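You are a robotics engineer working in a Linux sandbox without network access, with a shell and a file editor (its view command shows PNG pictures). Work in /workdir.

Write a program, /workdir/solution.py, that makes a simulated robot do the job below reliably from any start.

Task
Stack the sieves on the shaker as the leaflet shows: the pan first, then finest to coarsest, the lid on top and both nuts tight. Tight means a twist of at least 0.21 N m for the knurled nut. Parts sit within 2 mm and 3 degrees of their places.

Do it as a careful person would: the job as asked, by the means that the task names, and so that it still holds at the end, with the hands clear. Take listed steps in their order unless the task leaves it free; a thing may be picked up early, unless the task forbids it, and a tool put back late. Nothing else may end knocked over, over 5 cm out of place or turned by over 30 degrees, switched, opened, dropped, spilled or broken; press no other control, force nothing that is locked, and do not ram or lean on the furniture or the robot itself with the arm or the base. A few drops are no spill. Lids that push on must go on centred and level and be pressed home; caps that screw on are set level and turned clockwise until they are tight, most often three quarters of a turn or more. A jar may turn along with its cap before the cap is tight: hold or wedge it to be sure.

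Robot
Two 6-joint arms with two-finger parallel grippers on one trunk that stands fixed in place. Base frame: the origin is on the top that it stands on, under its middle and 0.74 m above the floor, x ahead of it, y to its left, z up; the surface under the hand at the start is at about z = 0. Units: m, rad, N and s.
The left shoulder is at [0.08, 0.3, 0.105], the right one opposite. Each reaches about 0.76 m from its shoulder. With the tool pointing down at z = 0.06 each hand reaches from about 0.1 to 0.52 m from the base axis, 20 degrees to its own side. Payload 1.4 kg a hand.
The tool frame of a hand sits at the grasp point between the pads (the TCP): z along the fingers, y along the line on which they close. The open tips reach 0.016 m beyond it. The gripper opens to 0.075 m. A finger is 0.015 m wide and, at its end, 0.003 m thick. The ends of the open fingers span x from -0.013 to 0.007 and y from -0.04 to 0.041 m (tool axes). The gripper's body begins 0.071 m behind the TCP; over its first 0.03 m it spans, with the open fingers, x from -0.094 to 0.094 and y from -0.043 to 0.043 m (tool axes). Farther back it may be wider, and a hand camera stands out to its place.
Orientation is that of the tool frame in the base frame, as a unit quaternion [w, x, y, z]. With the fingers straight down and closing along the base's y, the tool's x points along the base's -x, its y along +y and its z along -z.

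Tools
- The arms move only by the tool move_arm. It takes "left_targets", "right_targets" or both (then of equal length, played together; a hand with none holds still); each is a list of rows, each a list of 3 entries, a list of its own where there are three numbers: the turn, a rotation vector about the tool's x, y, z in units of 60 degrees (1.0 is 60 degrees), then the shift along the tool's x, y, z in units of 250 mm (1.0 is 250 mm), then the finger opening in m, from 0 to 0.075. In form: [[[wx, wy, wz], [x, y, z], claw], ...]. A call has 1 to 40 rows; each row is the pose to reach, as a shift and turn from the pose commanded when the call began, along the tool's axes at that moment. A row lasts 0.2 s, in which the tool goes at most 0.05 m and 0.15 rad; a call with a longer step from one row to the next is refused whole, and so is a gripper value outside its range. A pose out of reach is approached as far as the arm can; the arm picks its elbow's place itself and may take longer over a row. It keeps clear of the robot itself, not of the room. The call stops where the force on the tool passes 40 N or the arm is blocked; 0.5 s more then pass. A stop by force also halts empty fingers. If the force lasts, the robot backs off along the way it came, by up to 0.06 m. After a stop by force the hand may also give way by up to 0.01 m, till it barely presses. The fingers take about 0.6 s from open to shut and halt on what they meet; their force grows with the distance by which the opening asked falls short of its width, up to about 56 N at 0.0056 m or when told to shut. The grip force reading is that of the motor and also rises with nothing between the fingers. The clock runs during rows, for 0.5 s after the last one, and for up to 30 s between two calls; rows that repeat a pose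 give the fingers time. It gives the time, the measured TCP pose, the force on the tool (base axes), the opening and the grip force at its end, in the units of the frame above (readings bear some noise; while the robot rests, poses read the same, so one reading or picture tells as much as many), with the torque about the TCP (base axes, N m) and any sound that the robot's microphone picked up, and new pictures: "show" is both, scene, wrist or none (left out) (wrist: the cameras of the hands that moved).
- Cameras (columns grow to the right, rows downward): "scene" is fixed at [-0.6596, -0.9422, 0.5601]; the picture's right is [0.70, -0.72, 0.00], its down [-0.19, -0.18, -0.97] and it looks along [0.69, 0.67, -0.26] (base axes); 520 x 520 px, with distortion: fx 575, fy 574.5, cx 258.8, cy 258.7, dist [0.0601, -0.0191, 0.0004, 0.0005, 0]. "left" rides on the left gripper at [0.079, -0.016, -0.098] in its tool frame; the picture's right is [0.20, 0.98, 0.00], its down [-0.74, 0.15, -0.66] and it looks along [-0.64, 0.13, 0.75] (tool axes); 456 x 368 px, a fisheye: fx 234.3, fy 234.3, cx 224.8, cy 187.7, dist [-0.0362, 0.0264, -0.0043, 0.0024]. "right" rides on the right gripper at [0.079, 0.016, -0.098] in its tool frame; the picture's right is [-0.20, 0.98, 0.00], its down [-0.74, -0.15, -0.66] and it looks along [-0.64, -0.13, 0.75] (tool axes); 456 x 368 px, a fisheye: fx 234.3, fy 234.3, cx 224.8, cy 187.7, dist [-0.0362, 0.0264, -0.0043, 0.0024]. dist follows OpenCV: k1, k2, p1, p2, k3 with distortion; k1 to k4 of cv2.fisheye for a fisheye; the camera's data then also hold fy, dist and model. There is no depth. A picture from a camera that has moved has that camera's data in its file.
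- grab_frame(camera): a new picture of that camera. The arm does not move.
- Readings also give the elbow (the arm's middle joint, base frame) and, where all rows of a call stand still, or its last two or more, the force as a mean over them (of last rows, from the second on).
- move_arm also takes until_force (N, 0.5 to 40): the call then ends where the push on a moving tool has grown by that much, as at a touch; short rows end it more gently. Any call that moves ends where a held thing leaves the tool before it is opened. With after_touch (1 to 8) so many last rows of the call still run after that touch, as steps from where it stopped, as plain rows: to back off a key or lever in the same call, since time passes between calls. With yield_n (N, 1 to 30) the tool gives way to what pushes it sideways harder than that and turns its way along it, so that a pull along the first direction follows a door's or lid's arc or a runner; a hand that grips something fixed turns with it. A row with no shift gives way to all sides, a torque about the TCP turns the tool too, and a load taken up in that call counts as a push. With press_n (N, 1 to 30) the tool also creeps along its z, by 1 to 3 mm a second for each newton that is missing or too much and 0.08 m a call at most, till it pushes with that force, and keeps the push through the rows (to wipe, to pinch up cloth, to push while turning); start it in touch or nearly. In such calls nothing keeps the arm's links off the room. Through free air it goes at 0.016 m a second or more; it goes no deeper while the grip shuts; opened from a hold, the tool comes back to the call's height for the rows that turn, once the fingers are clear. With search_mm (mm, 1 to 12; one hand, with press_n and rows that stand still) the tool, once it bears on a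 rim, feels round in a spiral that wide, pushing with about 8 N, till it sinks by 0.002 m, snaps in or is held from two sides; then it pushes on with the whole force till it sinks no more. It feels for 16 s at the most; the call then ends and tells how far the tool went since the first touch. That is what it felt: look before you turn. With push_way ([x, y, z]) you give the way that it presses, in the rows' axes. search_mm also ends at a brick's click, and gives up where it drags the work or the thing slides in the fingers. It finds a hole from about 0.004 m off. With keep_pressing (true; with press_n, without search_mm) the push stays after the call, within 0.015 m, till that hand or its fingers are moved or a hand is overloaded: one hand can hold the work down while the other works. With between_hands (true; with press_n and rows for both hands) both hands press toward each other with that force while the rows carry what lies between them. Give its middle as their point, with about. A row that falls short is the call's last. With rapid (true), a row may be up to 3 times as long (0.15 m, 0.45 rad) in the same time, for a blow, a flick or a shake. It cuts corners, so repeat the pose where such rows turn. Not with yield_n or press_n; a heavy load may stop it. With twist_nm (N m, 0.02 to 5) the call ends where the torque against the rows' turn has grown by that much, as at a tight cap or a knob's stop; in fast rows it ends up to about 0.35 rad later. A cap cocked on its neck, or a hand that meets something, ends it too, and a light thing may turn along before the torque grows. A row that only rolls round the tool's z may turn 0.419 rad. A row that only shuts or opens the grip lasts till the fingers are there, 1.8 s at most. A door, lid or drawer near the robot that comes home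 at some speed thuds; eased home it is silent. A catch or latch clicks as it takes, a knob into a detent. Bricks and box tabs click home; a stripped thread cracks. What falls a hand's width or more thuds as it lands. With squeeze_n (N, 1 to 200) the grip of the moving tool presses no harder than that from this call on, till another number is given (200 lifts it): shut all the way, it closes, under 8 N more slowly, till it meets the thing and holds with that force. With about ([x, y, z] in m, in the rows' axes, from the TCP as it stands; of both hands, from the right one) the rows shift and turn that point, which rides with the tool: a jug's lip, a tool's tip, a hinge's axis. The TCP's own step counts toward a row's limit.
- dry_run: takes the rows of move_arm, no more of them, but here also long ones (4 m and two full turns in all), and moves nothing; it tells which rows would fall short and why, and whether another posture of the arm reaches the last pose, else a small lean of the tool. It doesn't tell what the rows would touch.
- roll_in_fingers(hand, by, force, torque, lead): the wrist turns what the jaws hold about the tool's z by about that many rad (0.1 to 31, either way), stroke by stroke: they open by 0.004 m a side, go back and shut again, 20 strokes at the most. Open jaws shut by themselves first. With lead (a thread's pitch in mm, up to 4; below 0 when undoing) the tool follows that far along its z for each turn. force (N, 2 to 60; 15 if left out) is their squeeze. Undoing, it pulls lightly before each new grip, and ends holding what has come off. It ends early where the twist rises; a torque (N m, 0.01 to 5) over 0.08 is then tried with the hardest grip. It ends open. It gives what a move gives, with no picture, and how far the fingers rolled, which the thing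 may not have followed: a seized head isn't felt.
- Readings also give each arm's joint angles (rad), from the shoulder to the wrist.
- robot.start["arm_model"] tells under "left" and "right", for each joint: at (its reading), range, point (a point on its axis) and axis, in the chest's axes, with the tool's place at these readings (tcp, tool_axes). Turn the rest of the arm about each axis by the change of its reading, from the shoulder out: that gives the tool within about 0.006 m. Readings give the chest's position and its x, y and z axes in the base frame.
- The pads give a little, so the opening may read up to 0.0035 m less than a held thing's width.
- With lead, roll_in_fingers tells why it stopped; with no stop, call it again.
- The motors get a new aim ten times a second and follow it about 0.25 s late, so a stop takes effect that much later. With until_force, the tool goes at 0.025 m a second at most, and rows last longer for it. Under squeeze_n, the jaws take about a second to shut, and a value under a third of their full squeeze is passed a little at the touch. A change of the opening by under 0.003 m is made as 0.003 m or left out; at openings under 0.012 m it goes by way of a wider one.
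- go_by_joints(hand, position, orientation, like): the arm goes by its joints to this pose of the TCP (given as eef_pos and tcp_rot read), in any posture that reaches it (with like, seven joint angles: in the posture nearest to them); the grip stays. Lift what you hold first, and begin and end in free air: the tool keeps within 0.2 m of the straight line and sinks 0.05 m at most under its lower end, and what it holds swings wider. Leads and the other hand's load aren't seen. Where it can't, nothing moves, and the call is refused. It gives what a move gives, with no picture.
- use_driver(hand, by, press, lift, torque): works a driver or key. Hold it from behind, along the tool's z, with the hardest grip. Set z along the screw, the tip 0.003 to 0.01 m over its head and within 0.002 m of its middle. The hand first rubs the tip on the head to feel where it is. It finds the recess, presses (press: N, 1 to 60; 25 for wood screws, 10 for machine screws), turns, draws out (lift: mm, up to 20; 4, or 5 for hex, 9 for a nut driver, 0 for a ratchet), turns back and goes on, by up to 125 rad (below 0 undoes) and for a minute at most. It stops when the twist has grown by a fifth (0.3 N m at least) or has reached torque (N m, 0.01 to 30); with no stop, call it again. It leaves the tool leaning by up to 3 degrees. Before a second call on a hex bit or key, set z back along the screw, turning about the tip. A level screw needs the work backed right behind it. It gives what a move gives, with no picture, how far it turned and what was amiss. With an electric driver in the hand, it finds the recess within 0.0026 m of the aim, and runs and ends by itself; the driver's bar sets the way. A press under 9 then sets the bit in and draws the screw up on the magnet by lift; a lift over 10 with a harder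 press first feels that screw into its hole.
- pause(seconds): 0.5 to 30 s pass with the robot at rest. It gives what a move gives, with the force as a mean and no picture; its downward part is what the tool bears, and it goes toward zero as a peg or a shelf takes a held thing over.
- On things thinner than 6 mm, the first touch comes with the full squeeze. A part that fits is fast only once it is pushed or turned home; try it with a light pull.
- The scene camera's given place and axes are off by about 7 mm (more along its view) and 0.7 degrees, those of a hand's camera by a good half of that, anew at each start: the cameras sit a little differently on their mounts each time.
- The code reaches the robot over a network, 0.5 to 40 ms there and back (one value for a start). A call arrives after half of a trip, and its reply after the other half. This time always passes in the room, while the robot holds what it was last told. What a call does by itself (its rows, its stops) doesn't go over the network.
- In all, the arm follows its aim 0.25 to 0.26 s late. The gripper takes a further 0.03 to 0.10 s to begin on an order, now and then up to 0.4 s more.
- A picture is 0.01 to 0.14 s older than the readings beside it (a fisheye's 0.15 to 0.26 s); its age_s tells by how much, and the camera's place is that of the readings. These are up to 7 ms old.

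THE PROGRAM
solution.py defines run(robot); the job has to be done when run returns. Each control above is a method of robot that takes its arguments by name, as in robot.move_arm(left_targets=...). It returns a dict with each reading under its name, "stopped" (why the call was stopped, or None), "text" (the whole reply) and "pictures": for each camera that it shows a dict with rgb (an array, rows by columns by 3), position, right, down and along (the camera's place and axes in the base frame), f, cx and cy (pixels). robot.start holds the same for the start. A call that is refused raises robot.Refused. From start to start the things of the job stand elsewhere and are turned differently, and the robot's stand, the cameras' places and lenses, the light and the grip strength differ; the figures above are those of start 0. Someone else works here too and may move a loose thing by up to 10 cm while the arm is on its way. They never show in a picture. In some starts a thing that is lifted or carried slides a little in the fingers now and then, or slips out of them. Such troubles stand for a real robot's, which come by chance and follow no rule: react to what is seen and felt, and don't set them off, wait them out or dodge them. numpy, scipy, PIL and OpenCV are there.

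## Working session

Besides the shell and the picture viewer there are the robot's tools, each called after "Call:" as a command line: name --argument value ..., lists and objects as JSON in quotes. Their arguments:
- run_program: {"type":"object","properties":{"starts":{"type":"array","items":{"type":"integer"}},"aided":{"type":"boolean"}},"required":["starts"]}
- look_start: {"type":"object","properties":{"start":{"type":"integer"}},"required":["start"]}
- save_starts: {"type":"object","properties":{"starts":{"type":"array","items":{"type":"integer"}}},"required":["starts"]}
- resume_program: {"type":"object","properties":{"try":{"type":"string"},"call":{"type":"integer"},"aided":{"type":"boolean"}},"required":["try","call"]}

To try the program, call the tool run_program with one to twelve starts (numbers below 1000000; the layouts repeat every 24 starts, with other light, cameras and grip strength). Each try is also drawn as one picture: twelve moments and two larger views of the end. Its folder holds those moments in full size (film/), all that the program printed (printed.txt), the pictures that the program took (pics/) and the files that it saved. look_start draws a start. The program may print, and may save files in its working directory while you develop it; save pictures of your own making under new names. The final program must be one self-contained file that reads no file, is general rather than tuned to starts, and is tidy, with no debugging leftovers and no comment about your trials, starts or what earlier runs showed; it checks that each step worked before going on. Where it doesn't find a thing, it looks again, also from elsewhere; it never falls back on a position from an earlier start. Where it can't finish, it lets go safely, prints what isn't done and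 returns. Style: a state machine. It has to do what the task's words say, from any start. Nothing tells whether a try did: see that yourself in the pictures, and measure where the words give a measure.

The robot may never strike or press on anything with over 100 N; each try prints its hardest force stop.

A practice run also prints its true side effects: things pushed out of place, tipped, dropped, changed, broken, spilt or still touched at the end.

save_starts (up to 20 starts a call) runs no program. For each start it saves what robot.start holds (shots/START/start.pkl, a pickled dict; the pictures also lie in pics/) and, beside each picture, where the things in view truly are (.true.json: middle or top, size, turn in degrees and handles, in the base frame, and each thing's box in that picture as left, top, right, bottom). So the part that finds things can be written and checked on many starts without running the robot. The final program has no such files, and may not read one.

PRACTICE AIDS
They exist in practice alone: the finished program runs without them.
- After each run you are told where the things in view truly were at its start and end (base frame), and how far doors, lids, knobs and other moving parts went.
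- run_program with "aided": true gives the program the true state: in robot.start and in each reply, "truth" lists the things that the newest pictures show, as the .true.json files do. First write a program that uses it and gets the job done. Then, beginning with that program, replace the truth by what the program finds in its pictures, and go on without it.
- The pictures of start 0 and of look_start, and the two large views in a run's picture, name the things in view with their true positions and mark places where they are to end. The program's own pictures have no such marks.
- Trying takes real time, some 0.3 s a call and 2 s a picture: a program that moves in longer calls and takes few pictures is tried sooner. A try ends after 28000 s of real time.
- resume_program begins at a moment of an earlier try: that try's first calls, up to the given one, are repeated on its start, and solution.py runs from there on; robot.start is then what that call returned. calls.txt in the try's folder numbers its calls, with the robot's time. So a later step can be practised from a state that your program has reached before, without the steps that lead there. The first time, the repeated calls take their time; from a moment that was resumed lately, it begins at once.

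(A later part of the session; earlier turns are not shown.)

```bash
cd /workdir && sed -n '16,50p' runs/019_start1/notes.txt | cut -c1-200
```

```text
  55.2 look12 r   
  57.4 look13 r   
  63.0 look14 l gre:0.79/6 sha:0.87/1 bla:0.91/0 sec:0.75/0 pan:0.71/1 fir:0.69/0 blu:0.92/0  
  63.0 > choose
  63.0 > approach pan right tilt 0.62 h 1.13->1.13 ease 1.00 0 None
  68.9 look15 l red:0.82/3 bla:0.85/1 yel:0.82/0 blu:0.67/0   | true [ 0.277 -0.16   0.017] yaw 97.0 tilt 0
  74.1 look16 r pan:0.67/6 lid:0.64/2 gre:0.62/2 blu:0.68/0 sec:0.61/2 fir:0.71/0 sha:0.69/3   | true [ 0.277 -0.16   0.017] yaw 97.0 tilt 0
  74.1 > take
  80.9 look17 r pan:0.64/1 lid:0.64/1 gre:0.63/0 blu:0.60/0 sha:0.57/1 LOST {'second nut'}  | true [ 0.277 -0.16   0.017] yaw 97.0 tilt 0
  86.7 > lift
  89.0 look18 r gre:0.62/1 blu:0.68/0 lid:0.62/0 sha:0.65/0   | true [ 0.271 -0.163  0.077] yaw 98.0 tilt 2
  89.0 look19 r gre:0.63/1 blu:0.68/0 lid:0.62/1   | true [ 0.271 -0.163  0.077] yaw 98.0 tilt 2
  89.0 EXC Setback('the pan is not in the fingers as it should be')
  89.0 > recover
  90.5 look20 r gre:0.65/1 blu:0.67/0 lid:0.63/0   | true [ 0.27  -0.164  0.077] yaw 98.0 tilt 3
  90.5 look21 r gre:0.60/3 blu:0.64/2 lid:0.55/2   | true [ 0.27  -0.164  0.077] yaw 98.0 tilt 3
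  93.8 look22 r lid:0.64/0 gre:0.64/1 blu:0.70/0 fir:0.78/0 sha:0.74/2 sec:0.65/0 pan:0.66/1   | true [ 0.28  -0.149  0.017] yaw 97.0 tilt 0
  93.8 > choose
  93.8 > approach pan right tilt 0.62 h 1.13->1.13 ease 1.00 0 None
  97.0 look23 r pan:0.66/2 gre:0.66/1 lid:0.66/1 blu:0.69/0 sec:0.68/0 fir:0.69/0 sha:0.67/2   | true [ 0.28  -0.149  0.017] yaw 97.0 tilt 0
  97.0 > take
 103.8 look24 r pan:0.60/0 gre:0.64/1 lid:0.65/1 blu:0.63/0 sec:0.60/0 sha:0.58/1   | true [ 0.28  -0.149  0.017] yaw 97.0 tilt 0
 109.5 > lift
 111.9 look25 r gre:0.63/0 blu:0.69/0 sec:0.69/0 lid:0.60/0   | true [ 0.27  -0.156  0.077] yaw 94.0 tilt 2
 111.9 look26 r gre:0.64/0 blu:0.68/0 sec:0.70/0 lid:0.58/0   | true [ 0.27  -0.156  0.077] yaw 94.0 tilt 2
 111.9 EXC Setback('the pan is not in the fingers as it should be')
 111.9 > recover
 113.2 look27 r gre:0.64/5 blu:0.68/1 sec:0.70/1 lid:0.60/1   | true [ 0.27  -0.156  0.076] yaw 94.0 tilt 3
 113.2 look28 r gre:0.63/3 blu:0.63/3 sec:0.68/1 lid:0.57/3   | true [ 0.27  -0.156  0.076] yaw 94.0 tilt 3
 116.8 look29 r gre:0.64/0 lid:0.65/0 blu:0.72/0 sec:0.73/0 fir:0.70/0 sha:0.73/1 rin:0.80/12 pan:0.68/1   | true [ 0.279 -0.153  0.017] yaw 94.0 tilt 0
 116.8 > choose
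 116.8 > approach pan right tilt 0.62 h 1.13->1.13 ease 1.00 0 None
 120.7 look30 r pan:0.67/1 lid:0.66/0 gre:0.67/0 blu:0.68/1 sec:0.70/0 fir:0.76/0 sha:0.71/2   | true [ 0.279 -0.153  0.017] yaw 94.0 tilt 0
 120.7 > take
 127.5 look31 r pan:0.58/0 gre:0.62/0 lid:0.65/3 blu:0.62/0 sec:0.55/0 sha:0.55/0   | true [ 0.279 -0.153  0.017] yaw 94.0 tilt 0
```

```bash
cd /workdir && ls -la dev dev/src && wc -l dev/src/*.py
```

```text
dev:
total 48216
drwxr-xr-x 3 agent agent     4096 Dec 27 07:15 .
drwxr-xr-x 9 agent agent     4096 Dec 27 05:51 ..
-rw-r--r-- 1 agent agent     4138 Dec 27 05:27 ba.py
-rw-r--r-- 1 agent agent     4144 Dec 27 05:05 base.py
-rw-r--r-- 1 agent agent    14619 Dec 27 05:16 cams.pkl
-rw-r--r-- 1 agent agent   591344 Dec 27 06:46 cols.pkl
-rw-r--r-- 1 agent agent     1025 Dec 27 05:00 crops.py
-rw-r--r-- 1 agent agent     4174 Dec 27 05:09 eng0.py
-rw-r--r-- 1 agent agent     4187 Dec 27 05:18 eng1.py
-rw-r--r-- 1 agent agent      852 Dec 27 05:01 kin0.py
-rw-r--r-- 1 agent agent     4416 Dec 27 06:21 lib.py
-rw-r--r-- 1 agent agent     3125 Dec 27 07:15 logger.py
-rwxr-xr-x 1 agent agent      180 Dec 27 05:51 make.sh
-rw-r--r-- 1 agent agent      556 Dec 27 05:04 mont.py
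-rw-r--r-- 1 agent agent   104040 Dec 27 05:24 obs.pkl
-rw-r--r-- 1 agent agent      782 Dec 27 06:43 replay.py
-rw-r--r-- 1 agent agent     1319 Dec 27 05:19 rig.py
-rw-r--r-- 1 agent agent     1652 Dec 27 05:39 rig2.py
-rw-r--r-- 1 agent agent    39294 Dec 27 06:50 ringcases.pkl
-rw-r--r-- 1 agent agent 48341528 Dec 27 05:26 sh.pkl
-rw-r--r-- 1 agent agent     3328 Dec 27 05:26 sh2.pkl
-rw-r--r-- 1 agent agent     3709 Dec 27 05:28 sh3.pkl
drwxr-xr-x 2 agent agent     4096 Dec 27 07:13 src
-rw-r--r-- 1 agent agent     6730 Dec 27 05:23 sweep.pkl
-rw-r--r-- 1 agent agent     1251 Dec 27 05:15 t1.py
-rw-r--r-- 1 agent agent     1778 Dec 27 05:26 t10.py
-rw-r--r-- 1 agent agent     1947 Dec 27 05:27 t11.py
-rw-r--r-- 1 agent agent      490 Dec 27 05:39 t12.py
-rw-r--r-- 1 agent agent      412 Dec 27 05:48 t13.py
-rw-r--r-- 1 agent agent      745 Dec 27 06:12 t14.py
-rw-r--r-- 1 agent agent     1445 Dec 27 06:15 t15.py
-rw-r--r-- 1 agent agent      978 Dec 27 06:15 t16.py
-rw-r--r-- 1 agent agent      818 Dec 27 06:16 t17.py
-rw-r--r-- 1 agent agent      362 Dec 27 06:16 t18.py
-rw-r--r-- 1 agent agent     2266 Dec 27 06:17 t19.py
-rw-r--r-- 1 agent agent      666 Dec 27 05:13 t2.py
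-rw-r--r-- 1 agent agent     1956 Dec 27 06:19 t20.py
-rw-r--r-- 1 agent agent     1578 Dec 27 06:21 t21.py
-rw-r--r-- 1 agent agent     1709 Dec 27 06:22 t22.py
-rw-r--r-- 1 agent agent     1836 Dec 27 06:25 t23.py
-rw-r--r-- 1 agent agent      934 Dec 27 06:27 t24.py
-rw-r--r-- 1 agent agent      481 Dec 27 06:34 t25.py
-rw-r--r-- 1 agent agent     1074 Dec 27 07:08 t26.py
-rw-r--r-- 1 agent agent     1546 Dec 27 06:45 t27.py
-rw-r--r-- 1 agent agent      301 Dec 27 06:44 t28.py
-rw-r--r-- 1 agent agent      620 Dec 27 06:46 t29.py
-rw-r--r-- 1 agent agent     1460 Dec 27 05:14 t3.py
-rw-r--r-- 1 agent agent     1386 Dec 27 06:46 t30.py
-rw-r--r-- 1 agent agent      865 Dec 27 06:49 t31.py
-rw-r--r-- 1 agent agent     1953 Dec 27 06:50 t32.py
-rw-r--r-- 1 agent agent     2222 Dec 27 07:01 t33.py
-rw-r--r-- 1 agent agent     1879 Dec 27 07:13 t34.py
-rw-r--r-- 1 agent agent     1282 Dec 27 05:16 t4.py
-rw-r--r-- 1 agent agent      664 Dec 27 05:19 t5.py
-rw-r--r-- 1 agent agent      910 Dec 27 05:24 t6.py
-rw-r--r-- 1 agent agent     2005 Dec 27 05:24 t7.py
-rw-r--r-- 1 agent agent      658 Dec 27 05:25 t8.py
-rw-r--r-- 1 agent agent      535 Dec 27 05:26 t9.py
-rw-r--r-- 1 agent agent     1018 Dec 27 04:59 table.py
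-rw-r--r-- 1 agent agent      416 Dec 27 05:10 w.py
-rw-r--r-- 1 agent agent     3891 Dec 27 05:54 x14.py
-rw-r--r-- 1 agent agent     2994 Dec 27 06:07 x17.py
-rw-r--r-- 1 agent agent      223 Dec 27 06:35 x20.py
-rw-r--r-- 1 agent agent     1267 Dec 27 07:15 x21.py
-rw-r--r-- 1 agent agent      521 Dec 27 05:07 zoom.py

dev/src:
total 108
drwxr-xr-x 2 agent agent  4096 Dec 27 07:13 .
drwxr-xr-x 3 agent agent  4096 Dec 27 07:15 ..
-rw-r--r-- 1 agent agent  6852 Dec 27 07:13 10_geometry.py
-rw-r--r-- 1 agent agent  5762 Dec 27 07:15 20_world.py
-rw-r--r-- 1 agent agent  8530 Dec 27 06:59 30_models.py
-rw-r--r-- 1 agent agent 10457 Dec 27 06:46 32_view.py
-rw-r--r-- 1 agent agent  7885 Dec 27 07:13 40_space.py
-rw-r--r-- 1 agent agent 12055 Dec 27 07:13 45_eyes.py
-rw-r--r-- 1 agent agent  6529 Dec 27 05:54 50_arm.py
-rw-r--r-- 1 agent agent  9614 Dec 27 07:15 60_plans.py
-rw-r--r-- 1 agent agent 17509 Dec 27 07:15 70_job.py
  192 dev/src/10_geometry.py
  132 dev/src/20_world.py
  158 dev/src/30_models.py
  198 dev/src/32_view.py
  142 dev/src/40_space.py
  224 dev/src/45_eyes.py
  141 dev/src/50_arm.py
  179 dev/src/60_plans.py
  395 dev/src/70_job.py
 1761 total
```

```bash
cd /workdir && cat dev/src/10_geometry.py dev/src/20_world.py
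```

```text
"""Stack the test sieves on their shaker, put the lid on and tighten both nuts.

The hand cameras fit edge models of the things; one Kalman filter keeps their
poses together with the errors of both arms. A state machine (class Job) finds,
takes, carries and seats one part after the other and checks every step.
"""
from dataclasses import dataclass

import cv2
import numpy as np
from scipy.sparse.csgraph import dijkstra
from scipy.spatial.transform import Rotation

# ------------------------------------------------------------------ the things (m)

RINGS = ['pan', 'blue sieve', 'green sieve', 'yellow sieve', 'red sieve', 'black sieve']
NUTS = ['first nut', 'second nut']
PARTS = RINGS + ['lid'] + NUTS
UNNAMED = [f'ring {k + 1}' for k in range(len(RINGS))]  # rings whose colour has not been seen yet

RING_R, RING_H, RING_SKIRT = 0.0519, 0.034, 0.008
LID_R, LID_SKIRT, LID_TOP, KNOB_R, KNOB_TOP = 0.054, 0.006, 0.014, 0.0127, 0.038
BUSH_R, BUSH_TOP = 0.0118, 0.022
NUT_R, NUT_H, COLLAR_R, COLLAR_H = 0.0135, 0.015, 0.008, 0.005
PLATE_X, PLATE_Y, PLATE_FOOT, PLATE_TOP = 0.0608, 0.084, 0.0344, 0.045
PAN_SEAT, RING_PITCH, LID_SEAT = 0.047, 0.026, 0.205
ROD_Y, ROD_R, ROD_TOP = 0.070, 0.0037, 0.2496
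THREAD_START = 0.2345  # height of a nut's underside where the thread takes it

# ------------------------------------------------------------------ poses

X, Y, Z = 0, 1, 2
UP = np.array([0.0, 0.0, 1.0])


def turn(axis, angle):
    """Rotation(s) about a coordinate axis as 4x4 matrices."""
    angle = np.asarray(angle, float)
    i, j = (axis + 1) % 3, (axis + 2) % 3
    pose = np.tile(np.eye(4), angle.shape + (1, 1))
    pose[..., i, i] = pose[..., j, j] = np.cos(angle)
    pose[..., j, i] = np.sin(angle)
    pose[..., i, j] = -np.sin(angle)
    return pose


def shift(offset):
    offset = np.asarray(offset, float)
    pose = np.tile(np.eye(4), offset.shape[:-1] + (1, 1))
    pose[..., :3, 3] = offset
    return pose


def rise(height):
    return shift(UP * height)


def inverse(pose):
    return np.linalg.inv(pose)


def carry(pose, points):
    """Points (n, 3) as seen from the parent frame of the pose(s)."""
    return np.asarray(points, float) @ pose[..., :3, :3].swapaxes(-1, -2) + pose[..., None, :3, 3]


def upright(six):
    """Pose(s) from x, y, z, the lean about x and y, and the yaw."""
    six = np.asarray(six, float)
    return shift(six[..., :3]) @ turn(X, six[..., 3]) @ turn(Y, six[..., 4]) @ turn(Z, six[..., 5])


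def six_of(pose):
    return np.r_[pose[:3, 3], Rotation.from_matrix(pose[:3, :3]).as_euler('XYZ')]


def nudge(pose, step):
    """The pose shifted by step[:3] and turned about its own origin by step[3:], in parent axes."""
    moved = shift(pose[:3, 3] + step[:3])
    moved[:3, :3] = Rotation.from_rotvec(step[3:]).as_matrix() @ pose[:3, :3]
    return moved


def step_between(start, end):
    """The step(s) for which nudge(start, step) is end."""
    spin = Rotation.from_matrix(end[..., :3, :3] @ start[..., :3, :3].swapaxes(-1, -2))
    return np.concatenate([end[..., :3, 3] - start[..., :3, 3], spin.as_rotvec()], -1)


def blend(start, end, count):
    step = step_between(start, end)
    return np.array([nudge(start, step * k / count) for k in range(count + 1)])


def lean_of(pose):
    return np.arccos(np.clip(pose[2, 2], -1, 1))


def yaw_of(pose):
    return np.arctan2(pose[1, 0], pose[0, 0])


def wrap(angle, period=2 * np.pi):
    return (angle + period / 2) % period - period / 2


def grid(*axes):
    return np.stack(np.meshgrid(*axes, indexing='ij'), -1).reshape(-1, len(axes))


def length(vectors):
    return np.linalg.norm(vectors, axis=-1)


# ------------------------------------------------------------------ the arms

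SIDES = {'left': 1, 'right': -1}
DOWN = np.diag([-1.0, 1.0, -1.0, 1.0])
UPPER_ARM, FOREARM, WRIST_DROP, SHOULDER_OUT = 0.264, (0.245, 0.060), 0.074, 0.02
WRIST_IN_TOOL = np.array([-0.044, 0.0, -0.1663])
JOINT_LOW = np.array([-2.58, -1.535, 0.035, -1.535, -1.535, -2.059])
JOINT_HIGH = np.array([2.58, 2.059, 3.054, 1.535, 1.535, 2.059])


def other(side):
    return 'left' if side == 'right' else 'right'


def arm_base(side):
    return np.array([0.06, 0.3 * SIDES[side], 0.105])


def bearing(side, point):
    """Direction of a point from the arm's base."""
    base = arm_base(side)
    return np.arctan2(point[..., 1] - base[1], point[..., 0] - base[0])


def camera_mount(side):
    sign = SIDES[side]
    return shift([0.0785, -0.016 * sign, -0.0984]) @ turn(Z, 2.9383 * sign) @ turn(Y, 0.7163) @ turn(Z, -np.pi / 2)


def link_frames(side, q):
    """Frames of the upper arm, forearm, wrist link and tool at joint angles q."""
    upper = shift(arm_base(side)) @ turn(Z, q[..., 0]) @ shift([SHOULDER_OUT, 0, 0]) @ turn(Y, q[..., 1])
    fore = upper @ rise(UPPER_ARM) @ turn(Y, q[..., 2] - np.pi / 2)
    wrist = fore @ shift([FOREARM[0], 0, FOREARM[1]]) @ turn(Y, q[..., 3] - np.pi / 2)
    tool = wrist @ rise(-WRIST_DROP) @ turn(X, q[..., 4]) @ turn(Z, q[..., 5]) @ DOWN @ shift(-WRIST_IN_TOOL)
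    return upper, fore, wrist, tool


def forward(side, q):
    return link_frames(side, q)[-1]


def backward(side, tool):
    """Joint angles for tool pose(s); NaN where the arm is too short."""
    centre = carry(tool, [WRIST_IN_TOOL])[..., 0, :] - arm_base(side)
    swing = np.arctan2(centre[..., 1], centre[..., 0])
    hand = turn(Z, -swing) @ tool @ DOWN
    pitch = np.arctan2(hand[..., 0, 2], hand[..., 2, 2])
    out = length(centre[..., :2]) - SHOULDER_OUT + WRIST_DROP * np.sin(pitch)
    high = centre[..., 2] + WRIST_DROP * np.cos(pitch)
    fore = np.hypot(*FOREARM)
    cosine = (out ** 2 + high ** 2 - UPPER_ARM ** 2 - fore ** 2) / (2 * UPPER_ARM * fore)
    bend = np.arccos(np.where(np.abs(cosine) <= 1, cosine, np.nan))
    shoulder = np.arctan2(out, high) - np.arctan2(fore * np.sin(bend), UPPER_ARM + fore * cosine)
    elbow = bend + np.arctan2(FOREARM[1], FOREARM[0])
    return np.stack([swing, shoulder, elbow, pitch + np.pi - shoulder - elbow,
                     np.arcsin(np.clip(-hand[..., 1, 2], -1, 1)),
                     np.arctan2(hand[..., 1, 0], hand[..., 1, 1])], -1)


def joint_room(q):
    """How far the joints are from their limits; a stretched elbow counts as a limit."""
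    room = np.minimum(q - JOINT_LOW, JOINT_HIGH - q).min(-1)
    return np.nan_to_num(np.minimum(room, (q[..., 2] - 0.45) / 2), nan=-1.0)


def stance_pose(stance):
    """Tool pose(s) from x, y, z, the heading and the tilt of the fingers out of the vertical."""
    stance = np.asarray(stance, float)
    return shift(stance[..., :3]) @ turn(Z, stance[..., 3]) @ turn(Y, -stance[..., 4]) @ DOWN


def stance_of(tool):
    heading = np.arctan2(-tool[0, 1], tool[1, 1])
    ahead = tool[0, 2] * np.cos(heading) + tool[1, 2] * np.sin(heading)
    return np.r_[tool[:3, 3], heading, np.arctan2(ahead, -tool[2, 2])]


# ------------------------------------------------------------------ what is known

WANDER = np.radians([0.2, 0.2, 0.25, 0.3, 0.3, 0.3])  # the share of the joint errors that changes with posture
ON_TABLE = (0.0003, 0.003, 0.003)  # spread of the height and the two leans of a thing that stands on the table


class World:
    """Kalman filter over the errors of the arms and cameras and the poses of the things."""

    def __init__(self, joints):
        spreads = {}
        for side in SIDES:
            spreads[side, 'zero'] = np.radians([1.0, 1.0, 1.2, 2.5, 2.0, 2.5])
            spreads[side, 'wander'] = WANDER
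            spreads[side, 'base'] = [0.006, 0.006, 0.002]
            spreads[side, 'mount'] = [0.004] * 3 + [0.008] * 3
        for name in PARTS + UNNAMED + ['shaker']:
            spreads[name] = [0.0] * 6
        ends = np.cumsum([len(s) for s in spreads.values()])
        self.slot = {key: slice(end - len(s), end) for (key, s), end in zip(spreads.items(), ends)}
        self.mean = np.zeros(ends[-1])
        self.cov = np.diag(np.concatenate(list(spreads.values())) ** 2)
        self.joints = dict(joints)
        self.known = set()
        self.holder = {}  # name: (side, frame in the tool in which its pose is kept)
        self.sites = []  # where things have been seen to stand

    def part(self, key, state=None):
        return (self.mean if state is None else state)[..., self.slot[key]]

    def joint_error(self, side, state=None):
        return self.part((side, 'zero'), state) + self.part((side, 'wander'), state)

    def tool(self, side, state=None):
        return shift(self.part((side, 'base'), state)) @ forward(side, self.joints[side] + self.joint_error(side, state))

    def joints_for(self, side, tools):
        """The readings at which the tool truly is at these poses."""
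        return backward(side, shift(-self.part((side, 'base'))) @ tools) - self.joint_error(side)

    def mount(self, side, state=None):
        return camera_mount(side) @ upright(self.part((side, 'mount'), state))

    def camera(self, side, state=None):
        return self.tool(side, state) @ self.mount(side, state)

    def pose(self, name, state=None):
        pose = upright(self.part(name, state))
        if name in self.holder:
            side, frame = self.holder[name]
            return self.tool(side, state) @ frame @ pose
        return pose

    def in_tool(self, name):
        return self.holder[name][1] @ upright(self.part(name))

    def standing(self, but=()):
        return {name: self.pose(name) for name in sorted(self.known) if name not in self.holder and name not in but}

    def linearise(self, pose_at):
        """A pose that depends on the state, and its derivative by the state."""
        poses = pose_at(self.mean + 1e-6 * np.eye(len(self.mean) + 1, len(self.mean), -1))
        return poses[0], step_between(poses[0], poses[1:]).T / 1e-6

    def expect(self, pose_at):
        pose, slope = self.linearise(pose_at)
        return pose, slope @ self.cov @ slope.T

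    def observe(self, pose_at, measured, weight):
        """Take in a measured pose with the information matrix weight."""
        prior = self.mean.copy()
        for _ in range(3):
            pose, slope = self.linearise(pose_at)
            gain = self.cov @ slope.T @ np.linalg.solve(np.eye(6) + weight @ slope @ self.cov @ slope.T, weight)
            self.mean = prior + gain @ (step_between(pose, measured) + slope @ (self.mean - prior))
        self.cov -= gain @ slope @ self.cov
        self.cov = (self.cov + self.cov.T) / 2

    def arm_moved(self, side, joints):
        distance = length(joints - self.joints[side])
        self.joints[side] = joints
        if distance > 0.003:
            keep, slot = np.exp(-0.04 - distance / 0.8), self.slot[side, 'wander']
            self.mean[slot] *= keep
            self.cov[slot] *= keep
            self.cov[:, slot] *= keep
            self.loosen((side, 'wander'), WANDER * np.sqrt(1 - keep ** 2))

    def loosen(self, key, spread):
        """Allow for a change by this much; that of a held thing is given in the tool's axes."""
        axes = np.kron(np.eye(2), self.holder[key][1][:3, :3]) if key in self.holder else np.eye(len(spread))
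        self.cov[self.slot[key], self.slot[key]] += axes.T @ np.diag(np.square(spread)) @ axes

    def put(self, name, pose, spread):
        """Start afresh on a thing that stands at this pose."""
        slot = self.slot[name]
        self.holder.pop(name, None)
        self.known.add(name)
        self.mean[slot] = six_of(pose)
        self.cov[slot] = self.cov[:, slot] = 0
        self.loosen(name, spread)

    def derive(self, name, pose_at, spread, holder=None):
        """Set a thing's pose (in its holder's frame) to a function of the state."""
        slot = self.slot[name]
        pose, slope = self.linearise(pose_at)
        change = np.eye(len(self.mean))
        change[slot] = slope
        self.cov = change @ self.cov @ change.T
        self.mean[slot] = six_of(pose)
        self.known.add(name)
        self.holder.pop(name, None)
        if holder:
            self.holder[name] = holder
        self.loosen(name, spread)

    def attach(self, name, side, spread):
        frame = inverse(self.tool(side)) @ shift(self.pose(name)[:3, 3])
        self.derive(name, lambda s: inverse(self.tool(side, s) @ frame) @ self.pose(name, s), spread, (side, frame))

    def detach(self, name, spread):
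        self.derive(name, lambda state: self.pose(name, state), spread)

    def rename(self, old, new):
        self.derive(new, lambda state: self.pose(old, state), [0] * 6)
        self.forget(old)

    def forget(self, name):
        self.holder.pop(name, None)
        self.known.discard(name)
```

```bash
cd /workdir && cat dev/src/30_models.py dev/src/32_view.py
```

```text
# ------------------------------------------------------------------ what the things look like

# A tint says how brightness, red minus green and green minus blue change towards the inside of an edge.
DARK, BRIGHT, ANY, BRASS, GREYER = (-1, 0, 0), (1, 0, 0), (1, 1.5, 1.5), (0, 0.6, 1.2), (-0.3, -1.2, -1.6)
BAND_TINT = {'blue sieve': (0, -0.33, -0.94), 'green sieve': (0, -0.73, 0.68), 'yellow sieve': (0, 0.24, 0.97),
             'red sieve': (0, 1, 0), 'black sieve': DARK}
# Radius and height of the circles that show on the rounded edges of the things.
CIRCLES = {
    'bore': [0.0502, 0.0335], 'band top': [0.0519, 0.0328], 'band foot': [0.0519, 0.0089], 'pan top': [0.0518, 0.0332],
    'disc near': [0.054, 0.0136], 'disc far': [0.0534, 0.0144], 'disc foot': [0.0535, 0.0062],
    'knob top': [0.0117, 0.0384], 'knob foot': [0.0126, 0.0155],
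    'bush near': [0.0117, 0.0215], 'bush far': [0.0114, 0.0225], 'bush foot': [0.0115, 0.0069], 'bush bore': [0.0041, 0.022],
    'nut top': [0.0134, 0.015], 'nut foot': [0.0131, 0.0045], 'nut bore': [0.0041, 0.015], 'collar foot': [0.0085, 0.0008],
    'seat bore': [0.0497, 0.0533], 'seat top': [0.0555, 0.0533], 'seat floor': [0.0497, 0.045],
    'rod top': [0.0029, 0.2491]}
# Outline of a finger in the tool frame, with y counted from its pad.
FINGER_OUTER = np.array([(0.007, 0.0032, 0.0170), (0.007, 0.0080, -0.010), (0.007, 0.0205, -0.040)])
FINGER_INNER = np.array([(0.007, 0.0004, 0.0174), (-0.0057, 0.0, 0.016), (-0.0521, 0.0028, -0.035)])


def solids(name):
    """Upright cylinders (x, y, radius, bottom, top) that make up a thing, in its own frame."""
    if name in NUTS:
        return [(0, 0, NUT_R, COLLAR_H, NUT_H), (0, 0, COLLAR_R, 0, COLLAR_H)]
    if name == 'lid':
        return ([(0, 0, LID_R, LID_SKIRT, LID_TOP), (0, 0, 0.049, 0, LID_SKIRT), (0, 0, KNOB_R, LID_TOP, KNOB_TOP)]
                + [(x, 0, BUSH_R, LID_SKIRT, BUSH_TOP) for x in (-ROD_Y, ROD_Y)])
    if name == 'shaker':
        return [(0, 0, PLATE_X, 0, PLATE_TOP)] + [(0, y, ROD_R, 0, ROD_TOP) for y in (-ROD_Y, ROD_Y)]
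    return [(0, 0, RING_R, RING_SKIRT - 0.002, RING_H), (0, 0, 0.049, 0, RING_SKIRT)]


def edge(points, along, inward, tint):
    """Samples of an edge: the point, the stretch that it stands for, the way to the inside (or 0) and the tint."""
    return np.stack(np.broadcast_arrays(points, along, np.asarray(inward, float), np.asarray(tint, float)), 1)


def line(start, end, inward, tint, count):
    start, end = np.asarray(start, float), np.asarray(end, float)
    along = (end - start) / count
    return edge(start + (np.arange(count)[:, None] + 0.5) * along, along, inward, tint)


def arc(eye, circle, facing, inward, tint, count, centre=(0, 0)):
    """One of the CIRCLES: its near side (facing 1), far side (-1) or all of it (0); inward is (to the axis, up)."""
    radius, height = CIRCLES[circle]
    angle = (np.arange(count) + 0.5) * 2 * np.pi / count
    out = np.c_[np.cos(angle), np.sin(angle), np.zeros(count)]
    points = np.r_[centre, height] + radius * out
    samples = edge(points, np.cross(UP, out) * radius * 2 * np.pi / count, inward[1] * UP - inward[0] * out, tint)
    return samples[facing * (out * (eye - points)).sum(1) >= abs(facing) * 0.08 * length(eye - points)]


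def flanks(eye, centre, radius, bottom, top, tint, count=6):
    """The two outlines of an upright cylinder."""
    to_eye = eye[:2] - centre
    spread = np.arccos(min(radius / length(to_eye), 1))
    lines = []
    for angle in np.arctan2(to_eye[1], to_eye[0]) + np.array([spread, -spread]):
        out = np.array([np.cos(angle), np.sin(angle), 0])
        foot = np.r_[centre, 0] + radius * out
        lines.append(line(foot + bottom * UP, foot + top * UP, -out * (tint != ANY), tint, count))
    return np.vstack(lines)


def ring_edges(name, eye):
    """From afar the near side of the thin rim is one edge only. The pan's wall mirrors the table."""
    close = length(eye) < 0.23
    if name == 'pan' and not close:
        return [arc(eye, 'bore', 0, (1, 0), GREYER, 96)]
    bore = arc(eye, 'bore', 0 if close else -1, (1, 0), DARK, 96)
    if name in BAND_TINT:
        tint = BAND_TINT[name]
        return [bore, flanks(eye, (0, 0), RING_R, 0.010, 0.032, tint),
                arc(eye, 'band top', 1, (0, -1), tint, 120), arc(eye, 'band foot', 1, (0, 1), tint, 120)]
    sides = flanks(eye, (0, 0), RING_R, 0.009, 0.032, ANY)
    if name == 'pan':
        return [bore, sides, arc(eye, 'pan top', 1, (0, 1), BRIGHT, 72)]
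    return [bore, sides, arc(eye, 'band top', 1, (0, 0), ANY, 96), arc(eye, 'band foot', 1, (0, 0), ANY, 96)]


def lid_edges(eye):
    edges = [arc(eye, 'disc near', 1, (0, 1), BRIGHT, 96), arc(eye, 'disc far', -1, (0, 0), ANY, 96),
             arc(eye, 'disc foot', 1, (0, 0), ANY, 72),
             arc(eye, 'knob top', -1, (1, 0), DARK, 30), arc(eye, 'knob foot', 1, (1, 0), DARK, 30),
             flanks(eye, (0, 0), KNOB_R, LID_TOP + 0.003, KNOB_TOP - 0.003, DARK)]
    for centre in (-ROD_Y, 0), (ROD_Y, 0):
        edges += [arc(eye, 'bush near', 1, (0, 1), BRIGHT, 24, centre), arc(eye, 'bush far', -1, (0, 0), ANY, 24, centre),
                  arc(eye, 'bush foot', 1, (0, 0), ANY, 24, centre), arc(eye, 'bush bore', 0, (1, 0), DARK, 16, centre),
                  flanks(eye, centre, BUSH_R, LID_SKIRT + 0.002, BUSH_TOP - 0.002, ANY)]
    return edges


def nut_edges(eye):
    return [arc(eye, 'nut top', -1, (1, 0), BRASS, 40), arc(eye, 'nut foot', 1, (1, 0), BRASS, 40),
            arc(eye, 'collar foot', 1, (1, 0), BRASS, 24), arc(eye, 'nut bore', 0, (1, 0), (-0.5, -0.3, -0.6), 16),
            flanks(eye, (0, 0), NUT_R, COLLAR_H + 0.001, NUT_H - 0.001, BRASS, 4)]


def shaker_edges(eye):
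    edges = [arc(eye, 'seat bore', 0, (1, 0), (-2, 0, 0), 72), arc(eye, 'seat top', 1, (1, 0), (2, 0, 0), 72),
             arc(eye, 'seat floor', -1, (1, 0), (2, 0, 0), 72)]
    corners = np.array([(1, -1), (1, 1), (-1, 1), (-1, -1)]) * [PLATE_X, PLATE_Y]
    for start, end in zip(corners, np.roll(corners, -1, 0)):
        out = np.r_[start + end, 0] / length(start + end)
        height = PLATE_FOOT if out[:2] @ (eye[:2] - start) > 0 else PLATE_TOP
        margin = 0.04 * (end - start)
        edges.append(line([*start + margin, height], [*end - margin, height], -out, DARK, 30))
    for y in (-ROD_Y, ROD_Y):
        edges += [flanks(eye, (0, y), ROD_R, 0.06, ROD_TOP - 0.004, ANY, 45),
                  arc(eye, 'rod top', -1 if eye[2] > ROD_TOP else 1, (0, 0), ANY, 10, (0, y))]
    return edges


def finger_edges(gap):
    edges = []
    for sign in (1, -1):
        outer, inner = ((points + [0, gap / 2, 0]) * [1, sign, 1] for points in (FINGER_OUTER, FINGER_INNER))
        edges += [line(outer[0], outer[1], (0, -sign, 0), DARK, 14), line(outer[1], outer[2], (0, -sign, 0), DARK, 20),
                  line(inner[1], inner[2], (0, sign, 0), DARK, 36), line(inner[0], inner[1], (0, sign, 0), DARK, 6),
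                  line(inner[0], outer[0], -UP, DARK, 3)]
    return np.vstack(edges)


def hand_hulls(gap):
    """Convex pieces of the hand that its camera sees, in the tool frame."""
    cuts = [(-0.013, 0.003, 0.016), (-0.025, 0.007, -0.01), (-0.075, 0.026, -0.052), (-0.088, 0.026, -0.068)]
    rings = np.array([[(x, y + gap / 2, z) for x in (back, 0.008) for y in (0, thick)] for back, thick, z in cuts])
    fingers = [np.vstack(rings[k:k + 2]) * [1, sign, 1] for k in range(3) for sign in (1, -1)]
    return fingers + [grid((-0.09, 0.01), np.linspace(-0.05, 0.05, 5), (-0.063, -0.16))]


def unhidden(points, eye, blocks):
    """Which points can be seen from the eye past the cylinders."""
    free = np.ones(len(points), bool)
    sight = eye - points
    for x, y, radius, bottom, top in blocks:
        first, last = np.sort((np.array([[bottom + 0.0006], [top - 0.0006]]) - points[:, 2]) / sight[:, 2], 0).clip(0, 1)
        offset = points[:, :2] - (x, y)
        nearest = np.clip(-(offset * sight[:, :2]).sum(1) / (sight[:, :2] ** 2).sum(1), first, last)
        free &= (last <= first) | (length(offset + nearest[:, None] * sight[:, :2]) > radius - 0.0006)
    return free


def thing_edges(name, eye):
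    """The edges of a thing that show from an eye in its own frame."""
    if name in NUTS:
        edges = nut_edges(eye)
    elif name == 'lid':
        edges = lid_edges(eye)
    elif name == 'shaker':
        edges = shaker_edges(eye)
    else:
        edges = ring_edges(name, eye)
    edges = np.vstack(edges)
    return edges[unhidden(edges[:, 0], eye, solids(name))]


# ------------------------------------------------------------------ fitting edges in a picture

FAINT = 0.025  # relative change of brightness per pixel at which an edge counts half


@dataclass
class Fit:
    pose: np.ndarray  # in the camera frame
    weight: np.ndarray  # its information matrix
    middle: np.ndarray  # of the edges that show
    score: float  # the share of these edges that were found
    extent: float  # their length in pixels
    surprise: float  # squared Mahalanobis distance from the expected pose

    @property
    def merit(self):
        return self.score - 0.004 * self.surprise


class View:
    """One fisheye picture of a hand camera."""

    def __init__(self, picture, gains):
        self.focal = np.array([picture['f'], picture.get('fy', picture['f'])])
        self.centre = np.array([picture['cx'], picture['cy']])
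        self.dist = picture['dist']
        self.rgb = cv2.GaussianBlur(picture['rgb'].astype(np.float32) * np.float32(gains), (0, 0), 0.6)
        red, green, blue = np.moveaxis(self.rgb, 2, 0)
        self.planes = np.dstack([self.rgb.mean(2), red - green, green - blue])
        self.all_pixels = np.dstack(np.mgrid[:red.shape[0], :red.shape[1]][::-1])
        self.valid = length((self.all_pixels - self.centre) / self.focal) < 1.01
        self.valid[:3] = self.valid[-3:] = self.valid[:, :3] = self.valid[:, -3:] = False
        self.blockers = {}  # name: pose in the camera frame
        self.slopes = {}

    def bend(self, angle):
        square = angle * angle
        k1, k2, k3, k4 = self.dist
        return 1 + square * (k1 + square * (k2 + square * (k3 + square * k4)))

    def pixels(self, points):
        aside = np.hypot(points[..., 0], points[..., 1]) + 1e-9
        angle = np.arctan2(aside, points[..., 2])
        return self.centre + self.focal * points[..., :2] * (angle * self.bend(angle) / aside)[..., None]

    def rays(self, pixels):
        offset = (pixels - self.centre) / self.focal
        angle = bent = length(offset) + 1e-9
        for _ in range(6):
            angle = bent / self.bend(angle)
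        return np.concatenate([offset * (np.sin(angle) / bent)[..., None], np.cos(angle)[..., None]], -1)

    def cells(self, pixels):
        rows, columns = self.valid.shape
        return (np.clip(pixels[..., 1] + 0.5, 0, rows - 1).astype(int), np.clip(pixels[..., 0] + 0.5, 0, columns - 1).astype(int))

    def mask_hand(self, mount, gap):
        mask = np.zeros(self.valid.shape, np.uint8)
        for hull in hand_hulls(gap):
            cv2.fillConvexPoly(mask, cv2.convexHull(self.pixels(carry(inverse(mount), hull)).round().astype(np.int32)), 1)
        self.valid &= cv2.dilate(mask, cv2.getStructuringElement(cv2.MORPH_ELLIPSE, (7, 7))) == 0

    def mask_balls(self, centres, radii):
        mask = np.zeros(self.valid.shape, np.uint8)
        for pixel, centre, radius in zip(self.pixels(centres), centres, radii):
            if centre[2] > 0:
                cv2.circle(mask, tuple(pixel.astype(int).tolist()), int(self.focal[0] * radius / length(centre)), 1, -1)
        self.valid &= mask == 0

    def colours(self, points):
        """Brightness, and red minus green and green minus blue as shares of it, at points of the camera frame."""
        planes = self.planes[self.cells(self.pixels(points))]
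        return np.concatenate([planes[..., :1], planes[..., 1:] / (planes[..., :1] + 1)], -1)

    def colours_on(self, name, pose, points):
        """The colours at those points of a thing's frame that show."""
        points = carry(pose, points)
        return self.colours(points[self.shows(points, name)])

    def shows(self, points, but=None):
        """Which points of the camera frame lie in the picture, hidden by neither the hand nor another thing."""
        free = self.valid[self.cells(self.pixels(points))]
        for name, pose in self.blockers.items():
            if name != but and free.any():
                into = inverse(pose)
                free &= unhidden(carry(into, points), into[:3, 3], solids(name))
        return free

    def project(self, edges, pose):
        """Pixels, normals (towards the inside) and pixel lengths of edge samples at the pose(s)."""
        pixels, ahead, inside = (self.pixels(carry(pose, edges[:, 0] + 0.01 * way))
                                 for way in (0, edges[:, 1], 0.01 * edges[:, 2]))
        along = (ahead - pixels) * 100
        stretch = length(along) + 1e-9
        normals = along[..., ::-1] * [1, -1] / stretch[..., None]
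        normals *= np.where((normals * (inside - pixels)).sum(-1) < 0, -1, 1)[..., None]
        return pixels, normals, stretch

    def motion(self, edges, pose, normals):
        """How far each sample moves along its normal for a step of the pose."""
        points = carry(pose, edges[:, 0])
        moved = self.pixels(points + 1e-6 * np.eye(3)[:, None]) - self.pixels(points)
        by_shift = (moved * normals).sum(-1).T / 1e-6
        return np.c_[by_shift, np.cross(points - pose[:3, 3], by_shift)]

    @staticmethod
    def response(slope, edges):
        tinted = slope * edges[:, 3]
        return np.where(edges[:, 2].any(1), tinted.sum(-1).clip(0), length(tinted))

    def match(self, edges, poses, blur):
        """A quick score of how well the edges fit at each of many poses."""
        if blur not in self.slopes:
            soft = cv2.GaussianBlur(self.planes, (0, 0), blur)
            scale = np.hypot(1, blur) / 8 / (soft[..., :1] + 20)
            self.slopes[blur] = [cv2.Sobel(soft, -1, 1 - k, k) * scale for k in (0, 1)]
        scores = []
        for batch in np.array_split(poses, len(poses) // 1000 + 1):
            pixels, normals, stretch = self.project(edges, batch)
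            cells = self.cells(pixels)
            right, down = (slope[cells] for slope in self.slopes[blur])
            across = self.response(right * normals[..., :1] + down * normals[..., 1:], edges) ** 2
            astray = length((down * normals[..., :1] - right * normals[..., 1:]) * edges[:, 3]) ** 2
            each = np.where(self.valid[cells], across / (across + 6 * astray + FAINT ** 2), 0.25)
            scores.append((each * stretch).sum(1) / (stretch.sum(1) + 1e-9))
        return np.concatenate(scores)

    def offsets(self, edges, pixels, normals, reach):
        """For each sample the way along its normal to the likeliest edge, and the trust in it."""
        half = int(np.ceil(5 * reach)) + 2
        way = np.arange(-half, half + 1)[:, None] * 0.5
        along = normals[:, ::-1] * [1, -1]
        profile = sum(cv2.remap(self.planes, np.float32(pixels + way[..., None] * normals + side * along), None,
                                cv2.INTER_LINEAR, borderMode=cv2.BORDER_REPLICATE) for side in (-1.2, 0, 1.2)) / 3
        strength = self.response((profile[2:] - profile[:-2]) / (profile[..., :1].mean(0) + 20), edges)
        before, here, after = strength[:-2], strength[1:-1], strength[2:]
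        peak = (here > before) & (here >= after)
        place = way[2:-2] + 0.25 * peak * (before - after) / np.minimum(before - 2 * here + after, -1e-9)
        trust = peak * here ** 2 / (here ** 2 + FAINT ** 2) * np.exp(-0.5 * (place / reach) ** 2)
        best = (trust * here ** 0.3).argmax(0), np.arange(len(edges))
        return place[best], trust[best]

    def visible(self, name, pose, edges=None):
        edges = thing_edges(name, inverse(pose)[:3, 3]) if edges is None else edges
        return edges[self.shows(carry(pose, edges[:, 0]), name)]

    def share(self, name, pose):
        """How much of a thing's edges the picture would show."""
        edges = thing_edges(name, inverse(pose)[:3, 3])
        stretch = length(edges[:, 1])
        return stretch @ self.shows(carry(pose, edges[:, 0]), name) / (stretch.sum() + 1e-9)

    def refine(self, name, pose, expected, cov, edges=None):
        stiffness = np.linalg.inv(cov + 1e-9 * np.eye(6))
        for reach in (2.5, 1.8, 1.3, 1.0, 0.8, 0.8):
            seen = self.visible(name, pose, edges)
            if len(seen) < 8:
                return None
            pixels, normals, stretch = self.project(seen, pose)
            offset, trust = self.offsets(seen, pixels, normals, reach)
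            motion = self.motion(seen, pose, normals)
            weighted = motion.T * trust * np.minimum(stretch / 3, 1) / (1.2 * reach) ** 2
            weight, pull = weighted @ motion, weighted @ offset
            alone = nudge(pose, np.linalg.solve(weight + np.diag([400] * 3 + [25] * 3), pull))
            pose = nudge(pose, np.linalg.solve(weight + stiffness, pull - stiffness @ step_between(expected, pose)))
        drift = step_between(expected, pose)
        return Fit(alone, weight, carry(pose, seen[:, 0]).mean(0), trust @ stretch / stretch.sum(), stretch.sum(),
                   drift @ stiffness @ drift)

    def fit(self, name, expected, cov, edges=None):
        """Find a thing near its expected pose in the camera frame; None if too little of it shows."""
        seen = self.visible(name, expected, edges)
        if len(seen) < 8:
            return None
        motion = self.motion(seen, expected, self.project(seen, expected)[1])
        root = np.linalg.cholesky(cov + 1e-9 * np.eye(6))
        _, spread, ways = np.linalg.svd(motion @ root / np.sqrt(len(seen)), full_matrices=False)
        starts = [expected]
        if spread[0] > 0.7:
            spread = spread[:4].clip(1e-6)
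            pitch = 1.5
            while np.prod(2 * np.floor(3 * spread / pitch) + 1) > 4000:
                pitch *= 1.15
            tries = grid(*[np.arange(-int(3 * s / pitch), int(3 * s / pitch) + 1) * pitch / s for s in spread])
            tries = tries[length(tries) < 3.3]
            steps = tries @ ways[:4] @ root.T
            poses = shift(expected[:3, 3] + steps[:, :3])
            poses[:, :3, :3] = Rotation.from_rotvec(steps[:, 3:]).as_matrix() @ expected[:3, :3]
            scores = self.match(seen[::len(seen) // 70 + 1], poses, 1.0 if pitch < 2 else 2.0) - 0.004 * length(tries) ** 2
            for _ in range(3):
                best = scores.argmax()
                if scores[best] > 0.15:
                    starts.append(poses[best])
                scores[length((tries - tries[best]) * spread) < 2.2 * pitch] = -1
        fits = [self.refine(name, start, expected, cov, edges) for start in starts]
        return max((fit for fit in fits if fit), key=lambda fit: fit.merit, default=None)
```

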